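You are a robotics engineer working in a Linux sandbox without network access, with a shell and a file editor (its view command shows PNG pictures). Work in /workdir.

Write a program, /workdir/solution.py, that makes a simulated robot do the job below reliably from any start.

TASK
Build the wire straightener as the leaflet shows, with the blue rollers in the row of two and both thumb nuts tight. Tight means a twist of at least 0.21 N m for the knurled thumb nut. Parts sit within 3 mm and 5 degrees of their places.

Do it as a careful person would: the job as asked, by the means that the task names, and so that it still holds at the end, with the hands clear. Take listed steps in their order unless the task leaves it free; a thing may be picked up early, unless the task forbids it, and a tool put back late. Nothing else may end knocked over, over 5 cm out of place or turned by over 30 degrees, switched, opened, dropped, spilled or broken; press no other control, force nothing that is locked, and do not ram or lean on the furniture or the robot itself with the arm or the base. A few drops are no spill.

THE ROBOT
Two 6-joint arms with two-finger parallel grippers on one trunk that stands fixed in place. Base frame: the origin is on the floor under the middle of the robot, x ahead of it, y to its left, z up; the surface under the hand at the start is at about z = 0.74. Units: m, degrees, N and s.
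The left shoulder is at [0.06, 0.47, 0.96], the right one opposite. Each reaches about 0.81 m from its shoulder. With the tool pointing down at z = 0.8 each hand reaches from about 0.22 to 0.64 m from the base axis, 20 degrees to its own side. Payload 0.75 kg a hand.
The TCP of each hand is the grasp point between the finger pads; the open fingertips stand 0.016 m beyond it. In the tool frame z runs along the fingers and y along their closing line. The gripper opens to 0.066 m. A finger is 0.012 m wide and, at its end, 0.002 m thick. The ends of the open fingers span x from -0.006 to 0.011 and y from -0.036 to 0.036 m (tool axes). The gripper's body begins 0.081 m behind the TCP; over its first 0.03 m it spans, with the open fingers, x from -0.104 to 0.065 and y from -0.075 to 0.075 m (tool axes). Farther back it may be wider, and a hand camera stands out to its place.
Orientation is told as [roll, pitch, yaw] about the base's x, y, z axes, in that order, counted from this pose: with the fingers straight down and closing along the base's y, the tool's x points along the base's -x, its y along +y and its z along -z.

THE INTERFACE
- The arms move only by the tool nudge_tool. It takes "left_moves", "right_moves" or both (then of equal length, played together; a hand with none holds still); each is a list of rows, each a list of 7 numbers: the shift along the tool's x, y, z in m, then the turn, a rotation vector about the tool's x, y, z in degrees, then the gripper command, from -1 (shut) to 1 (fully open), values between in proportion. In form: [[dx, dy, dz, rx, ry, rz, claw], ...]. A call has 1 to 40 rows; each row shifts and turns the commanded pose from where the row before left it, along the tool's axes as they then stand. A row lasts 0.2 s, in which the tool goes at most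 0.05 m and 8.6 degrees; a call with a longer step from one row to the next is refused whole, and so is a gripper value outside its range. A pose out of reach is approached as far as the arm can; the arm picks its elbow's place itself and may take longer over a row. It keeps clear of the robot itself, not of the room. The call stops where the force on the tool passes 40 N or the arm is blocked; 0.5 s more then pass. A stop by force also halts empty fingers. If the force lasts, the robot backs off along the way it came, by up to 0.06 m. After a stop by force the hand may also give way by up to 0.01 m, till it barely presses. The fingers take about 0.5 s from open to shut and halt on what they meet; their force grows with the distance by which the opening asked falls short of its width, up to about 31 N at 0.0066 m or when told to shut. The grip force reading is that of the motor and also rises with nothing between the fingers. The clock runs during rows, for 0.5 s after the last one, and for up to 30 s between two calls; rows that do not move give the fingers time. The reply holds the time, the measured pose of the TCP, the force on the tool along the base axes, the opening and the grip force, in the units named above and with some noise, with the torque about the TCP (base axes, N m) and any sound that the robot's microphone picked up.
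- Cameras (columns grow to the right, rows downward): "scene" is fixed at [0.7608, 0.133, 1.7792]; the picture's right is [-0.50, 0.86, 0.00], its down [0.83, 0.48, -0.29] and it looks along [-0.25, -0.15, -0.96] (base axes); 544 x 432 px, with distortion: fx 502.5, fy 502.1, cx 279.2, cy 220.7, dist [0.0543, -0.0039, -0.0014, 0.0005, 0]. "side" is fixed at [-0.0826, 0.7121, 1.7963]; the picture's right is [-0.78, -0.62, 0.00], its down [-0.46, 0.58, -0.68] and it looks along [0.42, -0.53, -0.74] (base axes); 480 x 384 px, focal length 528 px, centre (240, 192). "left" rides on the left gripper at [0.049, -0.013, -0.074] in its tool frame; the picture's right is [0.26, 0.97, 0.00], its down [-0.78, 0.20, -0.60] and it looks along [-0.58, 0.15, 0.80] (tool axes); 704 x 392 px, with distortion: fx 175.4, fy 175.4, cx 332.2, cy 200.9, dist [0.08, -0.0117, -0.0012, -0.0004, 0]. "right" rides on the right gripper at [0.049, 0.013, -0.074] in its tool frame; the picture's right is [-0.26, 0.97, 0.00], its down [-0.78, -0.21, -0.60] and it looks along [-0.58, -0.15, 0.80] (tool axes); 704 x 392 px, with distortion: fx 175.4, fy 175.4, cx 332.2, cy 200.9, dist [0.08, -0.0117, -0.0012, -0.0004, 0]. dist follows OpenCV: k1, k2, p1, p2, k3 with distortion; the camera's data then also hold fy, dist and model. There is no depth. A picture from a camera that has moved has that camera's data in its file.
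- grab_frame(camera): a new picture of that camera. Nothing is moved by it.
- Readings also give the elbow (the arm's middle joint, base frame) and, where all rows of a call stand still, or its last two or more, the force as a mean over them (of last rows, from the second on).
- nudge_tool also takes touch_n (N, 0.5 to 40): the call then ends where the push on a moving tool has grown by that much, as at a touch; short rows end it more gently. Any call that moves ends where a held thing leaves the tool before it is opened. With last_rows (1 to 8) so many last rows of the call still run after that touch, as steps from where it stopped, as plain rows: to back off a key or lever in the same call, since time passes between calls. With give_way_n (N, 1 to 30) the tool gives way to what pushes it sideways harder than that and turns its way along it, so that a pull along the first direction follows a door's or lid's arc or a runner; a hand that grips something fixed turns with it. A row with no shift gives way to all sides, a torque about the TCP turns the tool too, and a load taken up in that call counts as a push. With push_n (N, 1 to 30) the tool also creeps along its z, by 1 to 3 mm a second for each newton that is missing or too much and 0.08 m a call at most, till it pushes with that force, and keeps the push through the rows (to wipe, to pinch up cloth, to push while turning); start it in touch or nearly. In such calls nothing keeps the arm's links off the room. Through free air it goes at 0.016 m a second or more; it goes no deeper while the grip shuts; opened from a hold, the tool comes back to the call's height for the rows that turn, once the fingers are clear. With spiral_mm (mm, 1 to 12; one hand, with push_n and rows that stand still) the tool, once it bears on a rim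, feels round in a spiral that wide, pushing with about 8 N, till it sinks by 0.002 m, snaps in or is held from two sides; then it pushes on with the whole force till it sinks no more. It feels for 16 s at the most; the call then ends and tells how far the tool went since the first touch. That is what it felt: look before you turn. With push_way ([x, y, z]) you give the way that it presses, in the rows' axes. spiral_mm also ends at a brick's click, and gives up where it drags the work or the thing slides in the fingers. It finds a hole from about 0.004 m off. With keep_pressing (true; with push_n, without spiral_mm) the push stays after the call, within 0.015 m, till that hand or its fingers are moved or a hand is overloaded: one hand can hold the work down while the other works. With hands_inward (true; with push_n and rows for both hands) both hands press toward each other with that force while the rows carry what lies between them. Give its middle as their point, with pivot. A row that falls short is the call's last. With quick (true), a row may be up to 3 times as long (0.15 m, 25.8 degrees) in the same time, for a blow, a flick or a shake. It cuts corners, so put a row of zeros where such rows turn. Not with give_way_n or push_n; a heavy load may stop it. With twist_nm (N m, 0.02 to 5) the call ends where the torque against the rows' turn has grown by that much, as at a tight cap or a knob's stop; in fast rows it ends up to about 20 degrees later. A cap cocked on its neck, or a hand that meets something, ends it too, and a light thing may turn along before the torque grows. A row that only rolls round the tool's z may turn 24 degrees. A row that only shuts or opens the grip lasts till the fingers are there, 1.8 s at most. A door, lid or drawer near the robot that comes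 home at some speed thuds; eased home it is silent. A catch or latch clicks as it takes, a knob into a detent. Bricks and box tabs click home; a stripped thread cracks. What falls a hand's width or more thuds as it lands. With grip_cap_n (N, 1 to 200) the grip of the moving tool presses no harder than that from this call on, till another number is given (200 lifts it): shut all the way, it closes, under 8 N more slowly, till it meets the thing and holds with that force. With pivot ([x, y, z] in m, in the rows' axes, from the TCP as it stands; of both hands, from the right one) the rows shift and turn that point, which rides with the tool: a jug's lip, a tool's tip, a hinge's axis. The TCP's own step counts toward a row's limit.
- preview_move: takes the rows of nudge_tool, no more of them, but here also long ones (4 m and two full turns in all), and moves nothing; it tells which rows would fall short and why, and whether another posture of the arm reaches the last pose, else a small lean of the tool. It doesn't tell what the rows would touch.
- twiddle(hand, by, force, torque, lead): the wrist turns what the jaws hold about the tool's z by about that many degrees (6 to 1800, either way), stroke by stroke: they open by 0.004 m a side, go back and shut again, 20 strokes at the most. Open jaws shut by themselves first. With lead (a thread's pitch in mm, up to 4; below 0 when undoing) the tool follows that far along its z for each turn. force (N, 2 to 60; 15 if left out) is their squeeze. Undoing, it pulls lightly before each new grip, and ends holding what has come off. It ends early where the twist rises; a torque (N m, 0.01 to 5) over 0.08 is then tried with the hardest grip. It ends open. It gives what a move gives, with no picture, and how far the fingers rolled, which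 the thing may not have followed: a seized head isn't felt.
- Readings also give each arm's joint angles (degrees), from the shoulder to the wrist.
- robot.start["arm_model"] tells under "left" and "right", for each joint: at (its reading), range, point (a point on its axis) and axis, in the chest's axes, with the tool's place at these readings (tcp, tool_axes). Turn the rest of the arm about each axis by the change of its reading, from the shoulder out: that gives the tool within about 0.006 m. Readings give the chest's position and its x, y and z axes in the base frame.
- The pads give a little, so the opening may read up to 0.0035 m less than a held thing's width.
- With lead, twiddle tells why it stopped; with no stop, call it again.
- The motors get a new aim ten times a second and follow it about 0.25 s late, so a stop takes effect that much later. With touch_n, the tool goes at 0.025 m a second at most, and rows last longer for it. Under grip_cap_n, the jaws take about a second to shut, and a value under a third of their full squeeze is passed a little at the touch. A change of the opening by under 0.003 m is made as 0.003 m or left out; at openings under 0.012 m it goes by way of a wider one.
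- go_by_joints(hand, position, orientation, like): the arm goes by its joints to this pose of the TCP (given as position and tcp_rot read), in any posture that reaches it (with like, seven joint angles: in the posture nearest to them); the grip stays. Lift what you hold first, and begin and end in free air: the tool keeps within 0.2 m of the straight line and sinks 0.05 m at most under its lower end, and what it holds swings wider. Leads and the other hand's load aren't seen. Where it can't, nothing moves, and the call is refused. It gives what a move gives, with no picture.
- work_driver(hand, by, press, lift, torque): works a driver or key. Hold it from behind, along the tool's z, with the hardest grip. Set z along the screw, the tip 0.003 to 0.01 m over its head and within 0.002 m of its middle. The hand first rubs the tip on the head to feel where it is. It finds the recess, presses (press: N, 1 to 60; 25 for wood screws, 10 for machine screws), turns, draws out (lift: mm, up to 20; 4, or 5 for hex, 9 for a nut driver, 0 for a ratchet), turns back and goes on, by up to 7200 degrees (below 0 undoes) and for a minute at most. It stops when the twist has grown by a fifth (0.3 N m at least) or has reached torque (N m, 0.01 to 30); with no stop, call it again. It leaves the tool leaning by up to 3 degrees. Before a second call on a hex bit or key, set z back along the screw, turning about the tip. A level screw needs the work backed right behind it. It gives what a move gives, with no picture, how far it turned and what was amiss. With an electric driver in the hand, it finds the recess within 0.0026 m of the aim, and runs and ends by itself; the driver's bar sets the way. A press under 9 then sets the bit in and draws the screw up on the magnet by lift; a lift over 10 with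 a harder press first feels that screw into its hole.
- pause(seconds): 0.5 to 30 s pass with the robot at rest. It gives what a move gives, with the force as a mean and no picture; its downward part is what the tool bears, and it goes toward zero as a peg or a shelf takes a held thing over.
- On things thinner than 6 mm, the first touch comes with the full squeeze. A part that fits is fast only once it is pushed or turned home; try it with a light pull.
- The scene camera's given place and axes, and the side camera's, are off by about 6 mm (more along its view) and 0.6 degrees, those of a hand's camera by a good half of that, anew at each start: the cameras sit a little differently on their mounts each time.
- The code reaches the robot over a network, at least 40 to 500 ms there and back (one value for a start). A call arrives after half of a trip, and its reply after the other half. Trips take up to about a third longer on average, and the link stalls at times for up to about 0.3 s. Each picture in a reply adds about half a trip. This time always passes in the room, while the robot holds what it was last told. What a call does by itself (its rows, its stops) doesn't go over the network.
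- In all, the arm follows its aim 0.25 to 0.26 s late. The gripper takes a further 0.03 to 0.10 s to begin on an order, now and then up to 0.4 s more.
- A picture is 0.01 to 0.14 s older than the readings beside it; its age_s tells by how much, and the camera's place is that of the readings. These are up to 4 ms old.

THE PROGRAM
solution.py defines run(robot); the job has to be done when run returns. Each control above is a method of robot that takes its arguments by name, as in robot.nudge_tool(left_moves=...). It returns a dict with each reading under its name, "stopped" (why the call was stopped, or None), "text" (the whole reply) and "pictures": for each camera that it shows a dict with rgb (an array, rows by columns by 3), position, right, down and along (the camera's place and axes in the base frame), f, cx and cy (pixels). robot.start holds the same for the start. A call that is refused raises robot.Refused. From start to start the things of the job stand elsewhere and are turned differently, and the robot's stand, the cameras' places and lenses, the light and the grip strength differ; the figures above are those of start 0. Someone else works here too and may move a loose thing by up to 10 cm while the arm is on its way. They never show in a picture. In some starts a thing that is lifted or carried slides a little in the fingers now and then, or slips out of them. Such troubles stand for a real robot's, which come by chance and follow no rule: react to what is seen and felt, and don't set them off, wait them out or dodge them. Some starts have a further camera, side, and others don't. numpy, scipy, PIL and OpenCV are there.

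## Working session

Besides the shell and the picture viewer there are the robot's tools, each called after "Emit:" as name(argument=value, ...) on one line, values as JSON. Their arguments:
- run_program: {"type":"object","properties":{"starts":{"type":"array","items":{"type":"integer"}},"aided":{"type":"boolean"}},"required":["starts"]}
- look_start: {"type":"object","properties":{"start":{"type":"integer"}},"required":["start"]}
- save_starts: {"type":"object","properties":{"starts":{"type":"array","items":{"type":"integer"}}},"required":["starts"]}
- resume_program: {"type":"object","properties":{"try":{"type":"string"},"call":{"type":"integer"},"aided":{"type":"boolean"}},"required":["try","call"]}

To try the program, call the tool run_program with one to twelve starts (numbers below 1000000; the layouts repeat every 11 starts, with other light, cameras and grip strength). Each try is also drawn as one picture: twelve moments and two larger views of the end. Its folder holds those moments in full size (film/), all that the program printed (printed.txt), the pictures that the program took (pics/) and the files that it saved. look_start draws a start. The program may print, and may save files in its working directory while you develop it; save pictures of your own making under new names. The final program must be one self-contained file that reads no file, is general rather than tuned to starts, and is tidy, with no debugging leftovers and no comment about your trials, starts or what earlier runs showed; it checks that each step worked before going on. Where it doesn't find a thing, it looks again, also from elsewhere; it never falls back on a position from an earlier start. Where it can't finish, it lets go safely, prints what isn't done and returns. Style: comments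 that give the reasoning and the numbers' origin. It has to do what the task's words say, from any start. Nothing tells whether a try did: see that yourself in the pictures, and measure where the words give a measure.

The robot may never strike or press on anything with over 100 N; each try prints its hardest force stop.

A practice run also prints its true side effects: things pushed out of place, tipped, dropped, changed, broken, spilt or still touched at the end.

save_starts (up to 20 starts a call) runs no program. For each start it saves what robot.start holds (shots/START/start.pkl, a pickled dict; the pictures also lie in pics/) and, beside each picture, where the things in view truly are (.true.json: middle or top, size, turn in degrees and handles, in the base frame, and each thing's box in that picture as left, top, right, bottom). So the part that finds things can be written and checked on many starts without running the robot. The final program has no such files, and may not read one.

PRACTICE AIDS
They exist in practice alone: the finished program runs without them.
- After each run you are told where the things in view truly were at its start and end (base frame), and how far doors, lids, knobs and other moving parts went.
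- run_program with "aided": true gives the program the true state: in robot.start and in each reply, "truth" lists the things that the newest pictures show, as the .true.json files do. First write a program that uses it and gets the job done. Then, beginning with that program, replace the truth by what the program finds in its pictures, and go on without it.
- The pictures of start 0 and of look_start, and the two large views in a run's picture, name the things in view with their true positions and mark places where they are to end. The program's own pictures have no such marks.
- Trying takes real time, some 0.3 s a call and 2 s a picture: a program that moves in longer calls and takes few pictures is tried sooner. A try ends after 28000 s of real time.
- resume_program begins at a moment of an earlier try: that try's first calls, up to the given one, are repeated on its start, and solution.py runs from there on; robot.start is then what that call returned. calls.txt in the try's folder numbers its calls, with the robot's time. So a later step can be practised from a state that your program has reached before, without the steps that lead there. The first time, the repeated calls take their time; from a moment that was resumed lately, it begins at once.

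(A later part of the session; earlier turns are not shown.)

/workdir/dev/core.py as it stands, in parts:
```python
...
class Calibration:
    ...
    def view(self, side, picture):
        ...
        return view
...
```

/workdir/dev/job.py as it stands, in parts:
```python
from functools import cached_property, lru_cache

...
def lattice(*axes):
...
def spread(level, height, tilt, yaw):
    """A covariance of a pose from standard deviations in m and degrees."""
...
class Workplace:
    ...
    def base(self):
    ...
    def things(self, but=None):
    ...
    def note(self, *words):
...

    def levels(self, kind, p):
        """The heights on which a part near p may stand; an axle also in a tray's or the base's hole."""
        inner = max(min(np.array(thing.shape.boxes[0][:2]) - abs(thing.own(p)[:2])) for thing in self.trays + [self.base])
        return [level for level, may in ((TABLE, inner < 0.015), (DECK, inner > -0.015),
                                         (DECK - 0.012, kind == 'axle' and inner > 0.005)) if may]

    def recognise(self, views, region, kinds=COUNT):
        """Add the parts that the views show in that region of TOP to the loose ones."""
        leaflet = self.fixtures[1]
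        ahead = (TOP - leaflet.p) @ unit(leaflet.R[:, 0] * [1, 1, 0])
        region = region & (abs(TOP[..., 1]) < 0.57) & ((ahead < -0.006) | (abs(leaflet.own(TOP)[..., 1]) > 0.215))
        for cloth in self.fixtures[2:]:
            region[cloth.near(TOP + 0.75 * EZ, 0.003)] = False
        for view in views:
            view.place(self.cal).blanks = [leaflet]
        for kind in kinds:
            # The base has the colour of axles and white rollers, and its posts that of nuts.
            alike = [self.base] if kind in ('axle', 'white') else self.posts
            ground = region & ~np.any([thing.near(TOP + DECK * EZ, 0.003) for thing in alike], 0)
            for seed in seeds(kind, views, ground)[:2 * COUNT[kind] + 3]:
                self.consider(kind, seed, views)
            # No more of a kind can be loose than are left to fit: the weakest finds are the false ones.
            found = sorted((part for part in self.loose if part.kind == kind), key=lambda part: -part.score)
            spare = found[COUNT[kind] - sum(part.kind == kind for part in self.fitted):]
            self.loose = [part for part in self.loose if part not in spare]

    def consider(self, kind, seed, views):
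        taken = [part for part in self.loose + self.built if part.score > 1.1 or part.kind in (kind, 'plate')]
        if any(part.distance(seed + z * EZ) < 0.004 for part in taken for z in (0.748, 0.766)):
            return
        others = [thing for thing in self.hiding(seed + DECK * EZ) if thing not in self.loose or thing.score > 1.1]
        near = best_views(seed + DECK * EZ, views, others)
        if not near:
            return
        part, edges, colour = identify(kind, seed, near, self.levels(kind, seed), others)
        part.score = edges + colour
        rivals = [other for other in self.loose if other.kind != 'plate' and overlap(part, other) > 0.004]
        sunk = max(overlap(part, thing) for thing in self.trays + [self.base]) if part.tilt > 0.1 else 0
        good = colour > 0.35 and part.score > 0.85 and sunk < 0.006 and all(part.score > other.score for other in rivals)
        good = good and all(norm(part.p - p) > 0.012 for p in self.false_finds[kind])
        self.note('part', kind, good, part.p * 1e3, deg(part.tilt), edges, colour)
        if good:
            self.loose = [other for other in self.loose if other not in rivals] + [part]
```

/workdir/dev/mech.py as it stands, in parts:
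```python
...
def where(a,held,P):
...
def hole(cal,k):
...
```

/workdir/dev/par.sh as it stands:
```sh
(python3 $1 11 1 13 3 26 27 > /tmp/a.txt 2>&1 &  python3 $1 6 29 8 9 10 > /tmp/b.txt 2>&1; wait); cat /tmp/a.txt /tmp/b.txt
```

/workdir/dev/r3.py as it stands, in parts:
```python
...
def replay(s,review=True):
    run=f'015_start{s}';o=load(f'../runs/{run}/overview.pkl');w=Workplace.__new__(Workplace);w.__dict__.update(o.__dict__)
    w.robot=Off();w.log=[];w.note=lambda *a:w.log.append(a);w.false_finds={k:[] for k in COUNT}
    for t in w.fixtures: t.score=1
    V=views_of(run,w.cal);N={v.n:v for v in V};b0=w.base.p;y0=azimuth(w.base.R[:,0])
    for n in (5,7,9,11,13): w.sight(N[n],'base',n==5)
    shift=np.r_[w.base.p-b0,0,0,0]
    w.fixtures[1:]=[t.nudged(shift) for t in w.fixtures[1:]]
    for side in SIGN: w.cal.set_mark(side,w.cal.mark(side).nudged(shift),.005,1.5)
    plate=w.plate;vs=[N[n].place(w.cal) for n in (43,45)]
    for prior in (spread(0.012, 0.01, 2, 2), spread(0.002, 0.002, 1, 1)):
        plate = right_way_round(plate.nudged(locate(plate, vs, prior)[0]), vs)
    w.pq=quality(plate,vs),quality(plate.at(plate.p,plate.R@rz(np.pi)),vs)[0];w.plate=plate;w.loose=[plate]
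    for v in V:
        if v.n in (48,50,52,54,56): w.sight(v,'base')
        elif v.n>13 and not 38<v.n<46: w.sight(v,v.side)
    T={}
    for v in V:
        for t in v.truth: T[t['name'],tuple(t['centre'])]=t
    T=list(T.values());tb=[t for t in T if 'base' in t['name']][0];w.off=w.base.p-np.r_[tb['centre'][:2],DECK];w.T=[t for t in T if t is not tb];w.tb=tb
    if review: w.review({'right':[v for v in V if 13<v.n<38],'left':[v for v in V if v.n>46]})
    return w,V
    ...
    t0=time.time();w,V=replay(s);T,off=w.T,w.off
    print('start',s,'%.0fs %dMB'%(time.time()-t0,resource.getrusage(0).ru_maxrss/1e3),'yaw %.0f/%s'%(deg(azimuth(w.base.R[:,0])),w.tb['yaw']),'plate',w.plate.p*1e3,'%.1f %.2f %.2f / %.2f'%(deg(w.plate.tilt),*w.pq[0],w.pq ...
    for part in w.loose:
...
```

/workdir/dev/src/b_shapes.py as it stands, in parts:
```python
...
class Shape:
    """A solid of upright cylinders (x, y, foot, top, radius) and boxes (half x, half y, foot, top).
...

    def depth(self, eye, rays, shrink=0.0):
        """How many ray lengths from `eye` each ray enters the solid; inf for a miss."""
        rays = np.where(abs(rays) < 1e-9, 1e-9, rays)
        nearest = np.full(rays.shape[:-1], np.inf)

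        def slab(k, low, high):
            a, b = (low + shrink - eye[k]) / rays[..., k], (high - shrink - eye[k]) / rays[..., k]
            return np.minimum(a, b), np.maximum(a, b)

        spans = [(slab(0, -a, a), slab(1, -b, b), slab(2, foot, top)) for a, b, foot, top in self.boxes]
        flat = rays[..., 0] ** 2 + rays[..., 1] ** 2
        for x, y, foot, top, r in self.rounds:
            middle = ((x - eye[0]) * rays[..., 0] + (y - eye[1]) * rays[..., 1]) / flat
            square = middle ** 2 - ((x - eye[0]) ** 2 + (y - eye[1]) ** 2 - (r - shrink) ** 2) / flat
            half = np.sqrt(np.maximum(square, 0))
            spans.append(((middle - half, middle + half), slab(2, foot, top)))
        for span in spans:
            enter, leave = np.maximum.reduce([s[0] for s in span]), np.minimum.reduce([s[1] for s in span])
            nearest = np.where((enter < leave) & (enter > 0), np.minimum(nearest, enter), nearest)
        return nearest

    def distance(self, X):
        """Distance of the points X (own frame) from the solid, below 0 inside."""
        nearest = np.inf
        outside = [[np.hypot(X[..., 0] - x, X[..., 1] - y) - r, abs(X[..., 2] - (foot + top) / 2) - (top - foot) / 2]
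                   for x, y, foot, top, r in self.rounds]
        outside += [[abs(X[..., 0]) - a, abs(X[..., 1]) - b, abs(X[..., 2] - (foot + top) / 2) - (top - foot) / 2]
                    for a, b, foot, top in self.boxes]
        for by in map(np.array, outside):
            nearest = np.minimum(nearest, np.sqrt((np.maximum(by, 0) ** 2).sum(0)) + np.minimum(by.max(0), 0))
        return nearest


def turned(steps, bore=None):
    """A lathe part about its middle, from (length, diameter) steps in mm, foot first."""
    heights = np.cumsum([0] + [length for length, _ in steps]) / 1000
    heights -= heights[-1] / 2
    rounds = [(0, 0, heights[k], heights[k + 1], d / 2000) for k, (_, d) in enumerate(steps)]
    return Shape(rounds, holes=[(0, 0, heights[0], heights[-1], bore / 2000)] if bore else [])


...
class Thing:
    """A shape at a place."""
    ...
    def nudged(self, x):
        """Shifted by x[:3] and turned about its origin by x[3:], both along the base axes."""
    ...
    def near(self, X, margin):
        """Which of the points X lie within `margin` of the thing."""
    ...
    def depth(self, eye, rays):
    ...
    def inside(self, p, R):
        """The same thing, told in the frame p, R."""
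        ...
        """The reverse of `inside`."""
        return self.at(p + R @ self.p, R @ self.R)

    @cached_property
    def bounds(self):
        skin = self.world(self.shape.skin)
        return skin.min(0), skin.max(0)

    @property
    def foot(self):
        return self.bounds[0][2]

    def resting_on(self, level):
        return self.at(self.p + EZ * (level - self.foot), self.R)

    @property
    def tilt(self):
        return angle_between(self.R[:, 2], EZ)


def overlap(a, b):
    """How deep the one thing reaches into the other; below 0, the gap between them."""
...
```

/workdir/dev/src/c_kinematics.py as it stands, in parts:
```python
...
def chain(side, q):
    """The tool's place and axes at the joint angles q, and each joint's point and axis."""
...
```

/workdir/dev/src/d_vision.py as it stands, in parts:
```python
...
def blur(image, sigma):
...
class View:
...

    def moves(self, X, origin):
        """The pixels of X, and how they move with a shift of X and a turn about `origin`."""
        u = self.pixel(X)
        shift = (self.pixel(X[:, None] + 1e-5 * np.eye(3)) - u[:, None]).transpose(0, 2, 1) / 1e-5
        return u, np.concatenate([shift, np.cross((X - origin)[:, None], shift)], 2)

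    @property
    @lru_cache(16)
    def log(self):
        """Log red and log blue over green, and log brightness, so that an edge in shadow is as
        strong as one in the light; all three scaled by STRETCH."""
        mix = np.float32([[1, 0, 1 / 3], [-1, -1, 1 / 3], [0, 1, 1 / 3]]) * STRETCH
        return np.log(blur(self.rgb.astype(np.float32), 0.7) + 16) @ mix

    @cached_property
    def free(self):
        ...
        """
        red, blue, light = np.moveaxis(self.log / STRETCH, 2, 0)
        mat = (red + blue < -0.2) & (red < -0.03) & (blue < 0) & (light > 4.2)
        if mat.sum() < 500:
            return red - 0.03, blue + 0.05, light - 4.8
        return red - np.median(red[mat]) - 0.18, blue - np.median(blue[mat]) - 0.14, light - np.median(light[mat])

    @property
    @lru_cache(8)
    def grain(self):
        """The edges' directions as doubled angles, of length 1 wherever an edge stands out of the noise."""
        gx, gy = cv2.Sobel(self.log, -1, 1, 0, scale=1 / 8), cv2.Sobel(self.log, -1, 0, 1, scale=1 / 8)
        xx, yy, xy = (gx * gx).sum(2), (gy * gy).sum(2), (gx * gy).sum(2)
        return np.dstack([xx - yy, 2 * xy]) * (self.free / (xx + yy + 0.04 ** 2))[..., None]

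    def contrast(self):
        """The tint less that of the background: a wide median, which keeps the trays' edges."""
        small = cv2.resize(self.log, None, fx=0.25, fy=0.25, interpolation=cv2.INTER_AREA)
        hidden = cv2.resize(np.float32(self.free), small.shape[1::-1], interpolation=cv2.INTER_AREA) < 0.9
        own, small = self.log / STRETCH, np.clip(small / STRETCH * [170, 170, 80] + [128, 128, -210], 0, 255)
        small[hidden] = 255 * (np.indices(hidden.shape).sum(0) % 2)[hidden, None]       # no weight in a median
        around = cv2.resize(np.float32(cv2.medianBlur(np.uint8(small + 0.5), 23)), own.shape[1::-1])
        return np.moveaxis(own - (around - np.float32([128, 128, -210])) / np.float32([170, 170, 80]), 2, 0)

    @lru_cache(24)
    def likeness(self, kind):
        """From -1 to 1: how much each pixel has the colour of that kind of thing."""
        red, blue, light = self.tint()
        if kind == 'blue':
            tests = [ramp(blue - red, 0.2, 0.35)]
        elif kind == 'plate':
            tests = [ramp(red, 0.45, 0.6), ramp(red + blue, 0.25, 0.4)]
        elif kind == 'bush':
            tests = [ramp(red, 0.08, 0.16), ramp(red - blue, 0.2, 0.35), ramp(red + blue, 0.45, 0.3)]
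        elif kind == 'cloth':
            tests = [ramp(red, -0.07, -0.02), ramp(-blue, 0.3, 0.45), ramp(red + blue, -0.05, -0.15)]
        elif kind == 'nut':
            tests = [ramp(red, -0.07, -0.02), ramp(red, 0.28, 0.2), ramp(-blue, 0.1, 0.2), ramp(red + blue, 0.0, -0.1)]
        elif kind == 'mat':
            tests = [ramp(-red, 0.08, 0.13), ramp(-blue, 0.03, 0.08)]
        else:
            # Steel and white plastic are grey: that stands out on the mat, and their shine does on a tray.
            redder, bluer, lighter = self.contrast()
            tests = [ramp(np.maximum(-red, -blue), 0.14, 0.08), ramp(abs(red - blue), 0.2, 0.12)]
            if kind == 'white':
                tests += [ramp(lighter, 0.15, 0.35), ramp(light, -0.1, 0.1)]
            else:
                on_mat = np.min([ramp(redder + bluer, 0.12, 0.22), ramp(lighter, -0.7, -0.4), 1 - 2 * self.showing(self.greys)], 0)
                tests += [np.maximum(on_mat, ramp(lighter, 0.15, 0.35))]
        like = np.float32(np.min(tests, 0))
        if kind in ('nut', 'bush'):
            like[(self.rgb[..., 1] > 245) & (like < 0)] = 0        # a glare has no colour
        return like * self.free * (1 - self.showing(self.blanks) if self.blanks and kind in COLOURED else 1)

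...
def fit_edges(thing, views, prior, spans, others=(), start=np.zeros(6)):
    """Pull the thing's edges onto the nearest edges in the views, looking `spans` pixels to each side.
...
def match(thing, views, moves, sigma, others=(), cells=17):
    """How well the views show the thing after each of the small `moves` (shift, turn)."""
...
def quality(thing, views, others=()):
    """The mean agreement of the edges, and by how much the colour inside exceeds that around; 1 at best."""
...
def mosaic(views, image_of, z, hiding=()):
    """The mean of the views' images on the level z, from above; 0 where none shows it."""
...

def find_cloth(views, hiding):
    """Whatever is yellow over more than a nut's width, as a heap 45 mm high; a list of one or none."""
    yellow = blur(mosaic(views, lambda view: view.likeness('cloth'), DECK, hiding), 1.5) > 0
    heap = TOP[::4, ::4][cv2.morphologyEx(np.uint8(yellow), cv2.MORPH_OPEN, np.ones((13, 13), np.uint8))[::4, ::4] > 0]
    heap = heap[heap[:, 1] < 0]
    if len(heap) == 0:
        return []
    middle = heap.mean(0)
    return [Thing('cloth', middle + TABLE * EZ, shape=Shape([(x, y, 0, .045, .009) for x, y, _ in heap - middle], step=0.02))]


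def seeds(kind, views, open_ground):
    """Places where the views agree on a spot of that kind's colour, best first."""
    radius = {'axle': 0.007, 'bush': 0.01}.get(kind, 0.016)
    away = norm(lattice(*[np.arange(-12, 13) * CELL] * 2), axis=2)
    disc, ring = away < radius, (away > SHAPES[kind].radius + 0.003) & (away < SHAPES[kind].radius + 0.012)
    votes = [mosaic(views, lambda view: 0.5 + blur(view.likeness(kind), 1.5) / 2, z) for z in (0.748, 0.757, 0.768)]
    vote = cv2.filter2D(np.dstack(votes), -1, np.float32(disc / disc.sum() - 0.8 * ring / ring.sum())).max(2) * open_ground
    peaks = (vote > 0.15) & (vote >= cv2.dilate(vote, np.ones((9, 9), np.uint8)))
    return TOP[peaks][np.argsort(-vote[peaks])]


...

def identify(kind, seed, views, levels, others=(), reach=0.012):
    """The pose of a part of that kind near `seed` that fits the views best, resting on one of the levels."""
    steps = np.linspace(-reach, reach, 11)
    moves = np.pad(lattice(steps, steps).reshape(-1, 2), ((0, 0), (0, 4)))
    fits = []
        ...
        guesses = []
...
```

View /workdir/v/m.png

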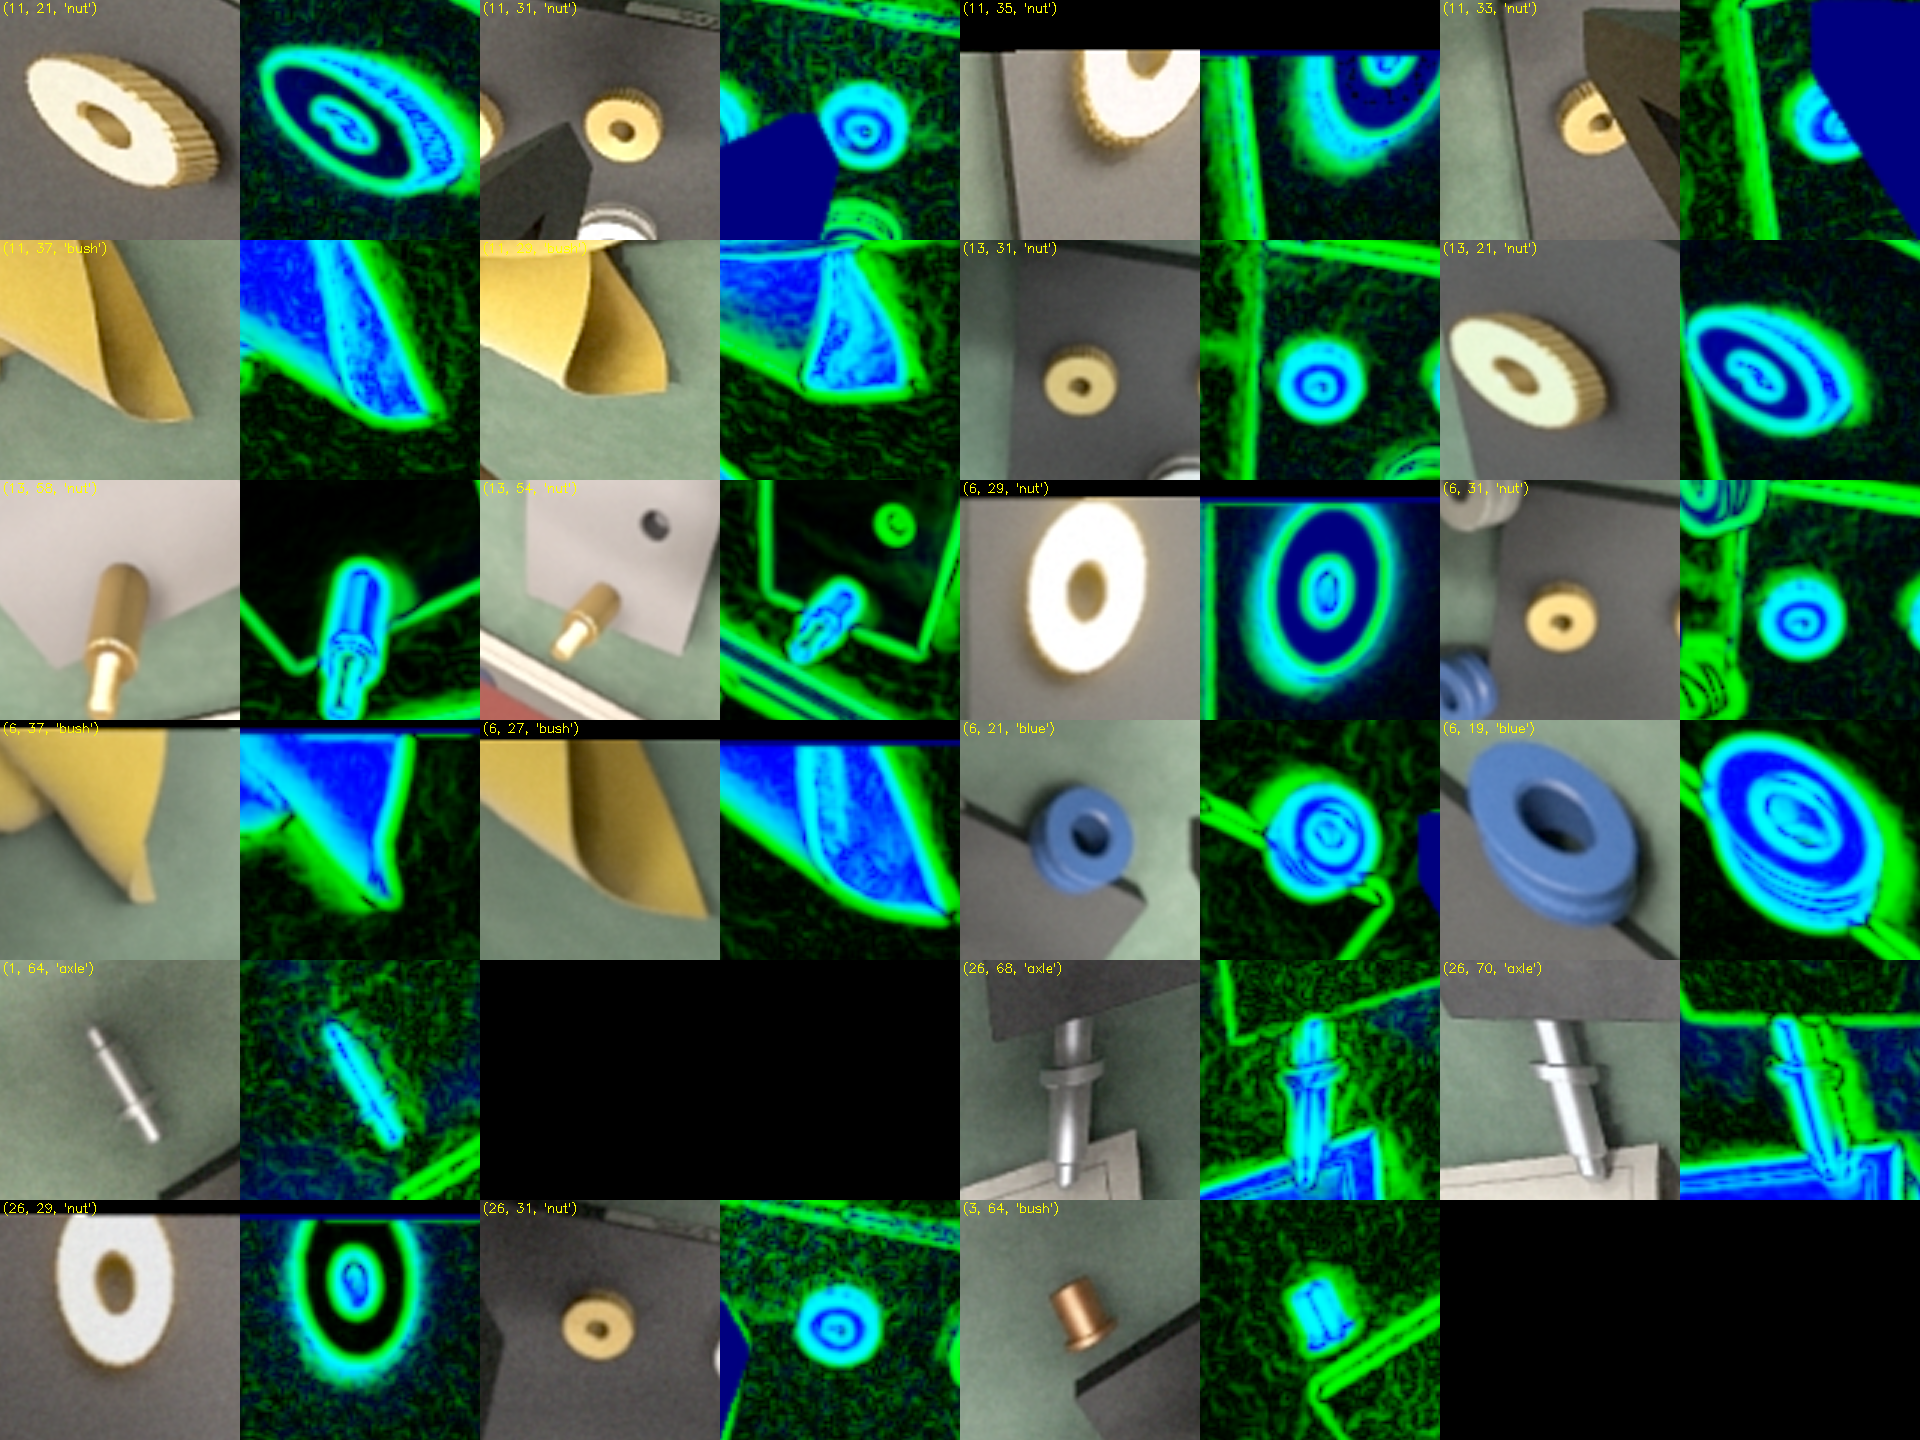

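```bash
cd /workdir/dev; cat > ed.py <<'E'
def sub(f,a,b,cnt=1):
    f='/workdir/dev/src/'+next(n for n in __import__('os').listdir('/workdir/dev/src') if n.startswith(f))
    s=open(f).read(); assert a in s,(f,a[:80]); open(f,'w').write(s.replace(a,b,cnt))
def cut(f,a,z,b):
    """replace from a up to (not including) z; z None = end of file"""
    f='/workdir/dev/src/'+next(n for n in __import__('os').listdir('/workdir/dev/src') if n.startswith(f))
    s=open(f).read(); i=s.index(a); j=len(s) if z is None else s.index(z,i+1); open(f,'w').write(s[:i]+b+s[j:])
E
python3 - <<'E'
from ed import *
cut('d_','def find_cloth','def seeds','''def find_cloth(views, hiding):
    """Whatever is yellow over more than a nut's width, as a heap up to 45 mm high; a list of one or none."""
    yellow = np.uint8(blur(mosaic(views, lambda view: view.likeness('cloth'), DECK, hiding), 1.5) > 0) * (TOP[..., 1] < 0)
    core = cv2.morphologyEx(yellow, cv2.MORPH_OPEN, np.ones((13, 13), np.uint8))
    for _ in range(12):                 # take in its corners again
        core = cv2.dilate(core, None) & yellow
    inward = cv2.distanceTransform(core, cv2.DIST_L2, 3)[::4, ::4] * CELL
    heap, heights = TOP[::4, ::4][inward > 0], np.minimum(0.012 + 1.5 * inward[inward > 0], 0.045)
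    if len(heap) == 0:
        return []
    middle = heap.mean(0)
    shape = Shape([(x, y, 0, height, .009) for (x, y, _), height in zip(heap - middle, heights)], step=0.02)
    return [Thing('cloth', middle + TABLE * EZ, shape=shape)]


''')
sub('d_',"like[(self.rgb[..., 1] > 245) & (like < 0)] = 0 ","like[(light > 0.45) & (like < 0)] = 0              ")
cut('d_','def identify',None,'''def identify(kind, seed, views, levels, misfit, others=(), reach=0.012):
    """The pose of a part of that kind near `seed` that fits the views best, resting on one of the levels.

    `misfit` tells by how many metres a pose goes against gravity or into other things.
    """
    steps = np.linspace(-reach, reach, 11)
    moves = np.pad(lattice(steps, steps).reshape(-1, 2), ((0, 0), (0, 4)))
    fits = []
    # A pose with fewer freedoms is the likelier one at an equal fit.
    for tilts, bonus in ((RESTING[kind][:1], 0.12), (RESTING[kind][1:], 0.06), (LEANING[kind], 0)):
        guesses = []
        for level in levels:
            for tilt in tilts:
                count = 1 if tilt % 180 == 0 else int(4 + 16 * np.sin(rad(tilt)))
                for yaw in np.arange(count) * 2 * np.pi / count:
                    part = Thing(kind, seed, rz(yaw) @ ry(rad(tilt))).resting_on(level)
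                    scores = match(part, views, moves, 1.5, others)
                    guesses.append((scores.max(), part.nudged(moves[scores.argmax()])))
        for _, part in sorted(guesses, key=lambda guess: -guess[0])[:len(levels) if tilts == (0,) else 4]:
            prior = spread(0.003, 0.001, 0.5, 0.5) if part.upright else spread(0.004, 0.002, 8, 8)
            part = part.nudged(fit_edges(part, views, prior, [3, 3, 2, 2], others)[0])
            fits.append((bonus + match(part, views, np.zeros((1, 6)), 0.6, others, 29)[0] - 50 * misfit(part), part))
        part = max(fits, key=lambda fit: fit[0])[1]
        edges, colour = quality(part, views, others)
        part.score = edges + colour - 50 * misfit(part) if colour > 0.15 else 0
        if edges > 0.7 and part.score > 1.2:
            break
    return part


''')
sub('b_','''    @property
    def tilt(self):''','''    @property
    def upright(self):
        """Standing on one of its ends."""
        return abs(self.R[2, 2]) > 0.997

    @property
    def tilt(self):''')
cut('g_','    def levels(self','    def recognise','''    def levels(self, kind, p, margin=0.015):
        """The heights on which a part near p may stand; an axle also in a tray's or the base's hole."""
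        inner = max(min(np.array(thing.shape.boxes[0][:2]) - abs(thing.own(p)[:2])) for thing in self.trays + [self.base])
        return [level for level, may in ((TABLE, inner < margin), (DECK, inner > -margin),
                                         (DECK - 0.012, kind == 'axle' and inner > 0.005)) if may]

    def misfit(self, part):
        """By how much, beyond 2.5 mm, the part would hover, lean on nothing or be sunk into something."""
        hover = min(abs(part.foot - level) for level in self.levels(part.kind, part.p, 0.003 if part.upright else 0.02))
        if part.kind == 'axle' and part.upright:
            return max(hover - 0.0025, 0)
        solids = self.trays + [self.base, self.fixtures[1]]
        sunk = max(overlap(part, thing) for thing in solids)
        tilt = deg(part.tilt) if part.kind not in SYMMETRIC else 90 - abs(90 - deg(part.tilt))
        if min(abs(tilt - resting) for resting in RESTING[part.kind]) > 12:
            sunk = max(sunk, min(0.008, *[-overlap(part, thing) for thing in solids + self.loose + self.built]))
        return max(max(hover, sunk) - 0.0025, 0)

''')
sub('g_',"""        for cloth in self.fixtures[2:]:
            region[cloth.near(TOP + 0.75 * EZ, 0.003)] = False
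""","""        for cloth in self.fixtures[2:]:
            region[cloth.near(TOP + 0.745 * EZ, 0.001)] = False
""")
sub('g_',".blanks = [leaflet]",".blanks = self.fixtures[1:] + self.posts")
cut('g_',"        part, edges, colour = identify(",None,'''        part = identify(kind, seed, near, self.levels(kind, seed), self.misfit, others)
        part.score -= 0.2 * any(norm(part.p - p) < 0.015 for p in self.false_finds[kind])
        rivals = [other for other in self.loose if other.kind != 'plate' and overlap(part, other) > 0.004]
        good = part.score > 0.7 and all(part.score > other.score for other in rivals)
        self.note('part', kind, good, part.p * 1e3, deg(part.tilt), part.score)
        if good:
            self.loose = [other for other in self.loose if other not in rivals] + [part]
''')
sub('g_',"""            # The base has the colour of axles and white rollers, and its posts that of nuts.
            alike = [self.base] if kind in ('axle', 'white') else self.posts
            ground = region & ~np.any([thing.near(TOP + DECK * EZ, 0.003) for thing in alike], 0)
""","""            # The base has the colour of axles and white rollers.
            ground = region & ~self.base.near(TOP + DECK * EZ, 0.003) if kind in ('axle', 'white') else region
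""")
sub('d_',"@lru_cache(16)","@lru_cache(8)");sub('d_',"@lru_cache(24)","@lru_cache(20)");sub('d_',"""@lru_cache(8)
    def grain""","""@lru_cache(5)
    def grain""");sub('d_',"""@lru_cache(8)
    def layers""","""@lru_cache(6)
    def layers""")
E
sed -i 's/(spread(0.012, 0.01, 2, 2), spread(0.002, 0.002, 1, 1))/(spread(0.006, 0.001, .3, 2), spread(0.002, 0.001, .3, 1))/; s/plate=w.plate;/plate=w.plate.nudged(shift);/; s/round(t.score,2)/"%.2f"%t.score/' r3.py; sh par.sh r3.py
```

```text
start 11 71s 278MB yaw -74/-74.0 plate [ 604.5 -318.3  772.6] 1.8 0.94 0.97 / 0.79 nuts [(array([ 484.3, -419.7,  764.8]), 0, '1.17'), (array([ 473.6, -359.3,  765.4]), 0, '1.26')]
start 1 76s 321MB yaw 19/19.0 plate [ 608.6 -331.1  768.7] 0.9 0.88 0.96 / 0.75 nuts [(array([ 484.8, -429. ,  766.5]), 0, '1.26'), (array([ 477.8, -368.8,  765.6]), 0, '1.39')]
   axle [399.3 118.4 747.9] d2 103/99 0.79
start 13 76s 321MB yaw 8/8.0 plate [ 588.8 -220.3  769.4] 0.1 0.93 0.98 / 0.78 nuts [(array([ 460.3, -263.7,  765.8]), 0, '1.42'), (array([ 471.5, -323.7,  765.8]), 0, '1.17')]
start 3 79s 321MB yaw 168/168.0 plate [ 599.6 -322.6  771.5] 1.7 0.95 0.98 / 0.78 nuts [(array([ 474.2, -364.9,  763.9]), 0, '1.44'), (array([ 484. , -425.2,  764.4]), 0, '1.39')]
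   axle [596.3  70.1 746.5] d3 99/99 0.97
start 26 86s 321MB yaw 165/165.0 plate [ 611.6 -298.   773.4] 1.8 0.92 0.97 / 0.78 nuts [(array([ 489.5, -397.1,  765.7]), 0, '1.54'), (array([ 480. , -336.5,  766.1]), 0, '1.21')]
   axle [660.5 186.3 749.8] d1 79/75 0.73
start 27 57s 321MB yaw 37/36.0 plate [ 661.3 -378.9  770.3] 0.8 0.93 0.96 / 0.76 nuts [(array([ 540.6, -483.6,  765.1]), 0, '1.39'), (array([ 530.1, -423.4,  765.2]), 0, '1.26')]
   axle [437.4 226.5 747.7] d2 93/99 0.91
   axle [692.6 199.  762. ] d2 0/0 1.00
start 6 89s 279MB yaw 79/79.0 plate [ 598.4 -212.1  768.3] 0.5 0.92 0.98 / 0.77 nuts [(array([ 469.7, -256.5,  766.2]), 0, '1.45'), (array([ 480.1, -316.5,  766. ]), 0, '1.17')]
start 29 75s 319MB yaw -92/-91.0 plate [ 603.2 -325.6  763.8] 1.5 0.82 0.93 / 0.70 nuts [(array([ 483.9, -426.4,  765. ]), 0, '1.37'), (array([ 474.1, -366. ,  765. ]), 0, '1.42')]
   axle [393.2 256.3 745.9] d2 99/99 0.96
start 8 78s 321MB yaw 130/130.0 plate [ 599.7 -338.8  771.1] 1.3 0.94 0.98 / 0.78 nuts [(array([ 470.2, -376.9,  764.4]), 0, '1.48'), (array([ 478.6, -436.6,  765.7]), 0, '1.42')]
   axle [554.3 421.9 745.5] d3 99/99 0.97
start 9 89s 321MB yaw 56/56.0 plate [ 604.8 -205.1  771.8] 0.7 0.95 0.98 / 0.79 nuts [(array([ 476.1, -255.1,  765.3]), 0, '1.29'), (array([ 489.5, -315. ,  765.3]), 9, '1.23')]
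start 10 84s 321MB yaw 0/0.0 plate [ 604.2 -329.4  770.2] 1.4 0.95 0.98 / 0.78 nuts [(array([ 475.9, -366.8,  764.9]), 0, '1.47'), (array([ 484. , -426.6,  765.6]), 0, '1.42')]
   white [ 532.4 -479.6  759.1] d2 89/90 0.98
```

```bash
cd /workdir/dev; python3 -m cProfile -o /tmp/p.prof r3.py 11 >/dev/null; python3 -c "
import pstats;pstats.Stats('/tmp/p.prof').sort_stats('cumtime').print_stats(32)" | cut -c1-130 | sed 's#/workdir/dev/##' | tail -36
```

```text
   ncalls  tottime  percall  cumtime  percall filename:lineno(function)
    382/1    0.003    0.000   63.949   63.949 {built-in method builtins.exec}
        1    0.000    0.000   63.949   63.949 r3.py:1(<module>)
        1    0.001    0.001   63.565   63.565 r3.py:2(replay)
        1    0.000    0.000   61.902   61.902 job.py:1195(review)
        2    0.005    0.003   60.836   30.418 job.py:1273(recognise)
       95    0.007    0.000   51.332    0.540 job.py:1292(consider)
       84    0.096    0.001   50.304    0.599 job.py:821(identify)
     7047    1.200    0.000   39.546    0.006 job.py:652(match)
    20007    1.361    0.000   33.608    0.002 job.py:623(template)
   107092   17.978    0.000   30.437    0.000 job.py:125(depth)
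    78100    0.571    0.000   24.018    0.000 job.py:226(depth)
    28325    0.507    0.000   18.714    0.001 job.py:574(visible_edges)
       33    0.713    0.022   10.084    0.306 job.py:724(mosaic)
      831    1.136    0.001    9.524    0.011 job.py:585(fit_edges)
       10    0.003    0.000    9.451    0.945 job.py:791(seeds)
  2543226    7.647    0.000    7.647    0.000 {method 'reduce' of 'numpy.ufunc' objects}
  1250887    6.883    0.000    6.883    0.000 job.py:130(slab)
      188    0.057    0.000    6.749    0.036 job.py:526(likeness)
      435    0.027    0.000    6.737    0.015 job.py:796(<lambda>)
    20007    0.695    0.000    5.906    0.000 job.py:646(agreement)
      174    0.359    0.002    5.473    0.031 job.py:556(showing)
    28325    1.906    0.000    5.332    0.000 job.py:109(edges)
    28220    0.757    0.000    4.930    0.000 job.py:473(moves)
    87043    2.196    0.000    4.375    0.000 job.py:468(pixel)
    67816    0.160    0.000    3.829    0.000 job.py:424(sample)
    67816    3.349    0.000    3.349    0.000 {remap}
      365    0.029    0.000    2.212    0.006 job.py:567(layers)
    87043    1.668    0.000    2.179    0.000 job.py:462(distort)
      154    0.163    0.001    1.611    0.010 job.py:509(grain)
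   105767    0.051    0.000    1.566    0.000 {method 'sum' of 'numpy.ndarray' objects}
```

```bash
cd /workdir/dev; python3 - <<'E'
from ed import *
cut('b_','    def depth(self, eye, rays, shrink','def turned(','''    def depth(self, eye, rays, shrink=0.0):
        """How many ray lengths from `eye` each ray enters the solid; inf for a miss."""
        depths = np.full(rays.shape[:-1], np.inf)
        # Only rays through the ball around the shape can hit it.
        aimed = (rays @ eye) ** 2 >= (eye @ eye - (self.radius + 0.004) ** 2) * np.einsum('...i,...i', rays, rays)
        if not aimed.any():
            return depths
        dx, dy, dz = rays[aimed].T + 1e-12

        def slab(start, way, low, high):
            a, b = (low + shrink - start) / way, (high - shrink - start) / way
            return np.minimum(a, b), np.maximum(a, b)

        def both(a, b):
            return np.maximum(a[0], b[0]), np.minimum(a[1], b[1])

        spans = []
        if self.boxes:
            a, b, foot, top = np.transpose(self.boxes)[..., None]
            spans.append(both(both(slab(eye[0], dx, -a, a), slab(eye[1], dy, -b, b)), slab(eye[2], dz, foot, top)))
        if self.rounds:
            x, y, foot, top, r = np.transpose(self.rounds)[..., None]
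            x, y, flat = x - eye[0], y - eye[1], dx * dx + dy * dy
            middle = (x * dx + y * dy) / flat
            half = np.sqrt(np.maximum(middle ** 2 - (x * x + y * y - (r - shrink) ** 2) / flat, 0))
            spans.append(both((middle - half, middle + half), slab(eye[2], dz, foot, top)))
        enter, leave = np.concatenate(spans, 1)
        depths[aimed] = np.where((enter < leave) & (enter > 0), enter, np.inf).min(0)
        return depths

    def distance(self, X):
        """Distance of the points X (own frame) from the solid, below 0 inside."""
        nearest, (x, y, z) = np.inf, np.moveaxis(X, -1, 0)
        rounds = ((np.hypot(x - x0, y - y0) - r, np.maximum(foot - z, z - top)) for x0, y0, foot, top, r in self.rounds)
        boxes = ((abs(x) - a, abs(y) - b, np.maximum(foot - z, z - top)) for a, b, foot, top in self.boxes)
        for beyond in map(np.array, itertools.chain(rounds, boxes)):
            nearest = np.minimum(nearest, np.sqrt((np.maximum(beyond, 0) ** 2).sum(0)) + np.minimum(beyond.max(0), 0))
        return nearest


''')
sub('a_','from functools','import itertools\nfrom functools')
E
python3 -m cProfile -o /tmp/p.prof r3.py 11 ; python3 -c "
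import pstats;pstats.Stats('/tmp/p.prof').sort_stats('cumtime').print_stats(20)" | cut -c1-130 | sed 's#/workdir/dev/##' | tail -18
```

```text
start 11 42s 279MB yaw -74/-74.0 plate [ 604.5 -318.3  772.6] 1.8 0.94 0.97 / 0.79 nuts [(array([ 484.3, -419.7,  764.8]), 0, '1.17'), (array([ 473.6, -359.3,  765.4]), 0, '1.26')]
        2    0.005    0.003   39.096   19.548 job.py:1281(recognise)
       95    0.007    0.000   34.160    0.360 job.py:1300(consider)
       84    0.095    0.001   33.647    0.401 job.py:829(identify)
     7047    1.196    0.000   26.241    0.004 job.py:660(match)
    20007    1.266    0.000   19.901    0.001 job.py:631(template)
   107092    5.847    0.000   10.084    0.000 job.py:126(depth)
    28325    0.456    0.000    9.745    0.000 job.py:582(visible_edges)
    78100    0.248    0.000    7.740    0.000 job.py:234(depth)
      831    1.109    0.001    6.682    0.008 job.py:593(fit_edges)
    20007    0.678    0.000    5.800    0.000 job.py:654(agreement)
       33    0.736    0.022    5.517    0.167 job.py:732(mosaic)
    28325    1.821    0.000    5.152    0.000 job.py:110(edges)
       10    0.004    0.000    4.883    0.488 job.py:799(seeds)
    28220    0.730    0.000    4.755    0.000 job.py:481(moves)
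    87043    2.176    0.000    4.259    0.000 job.py:476(pixel)
    67816    0.157    0.000    3.756    0.000 job.py:432(sample)
```

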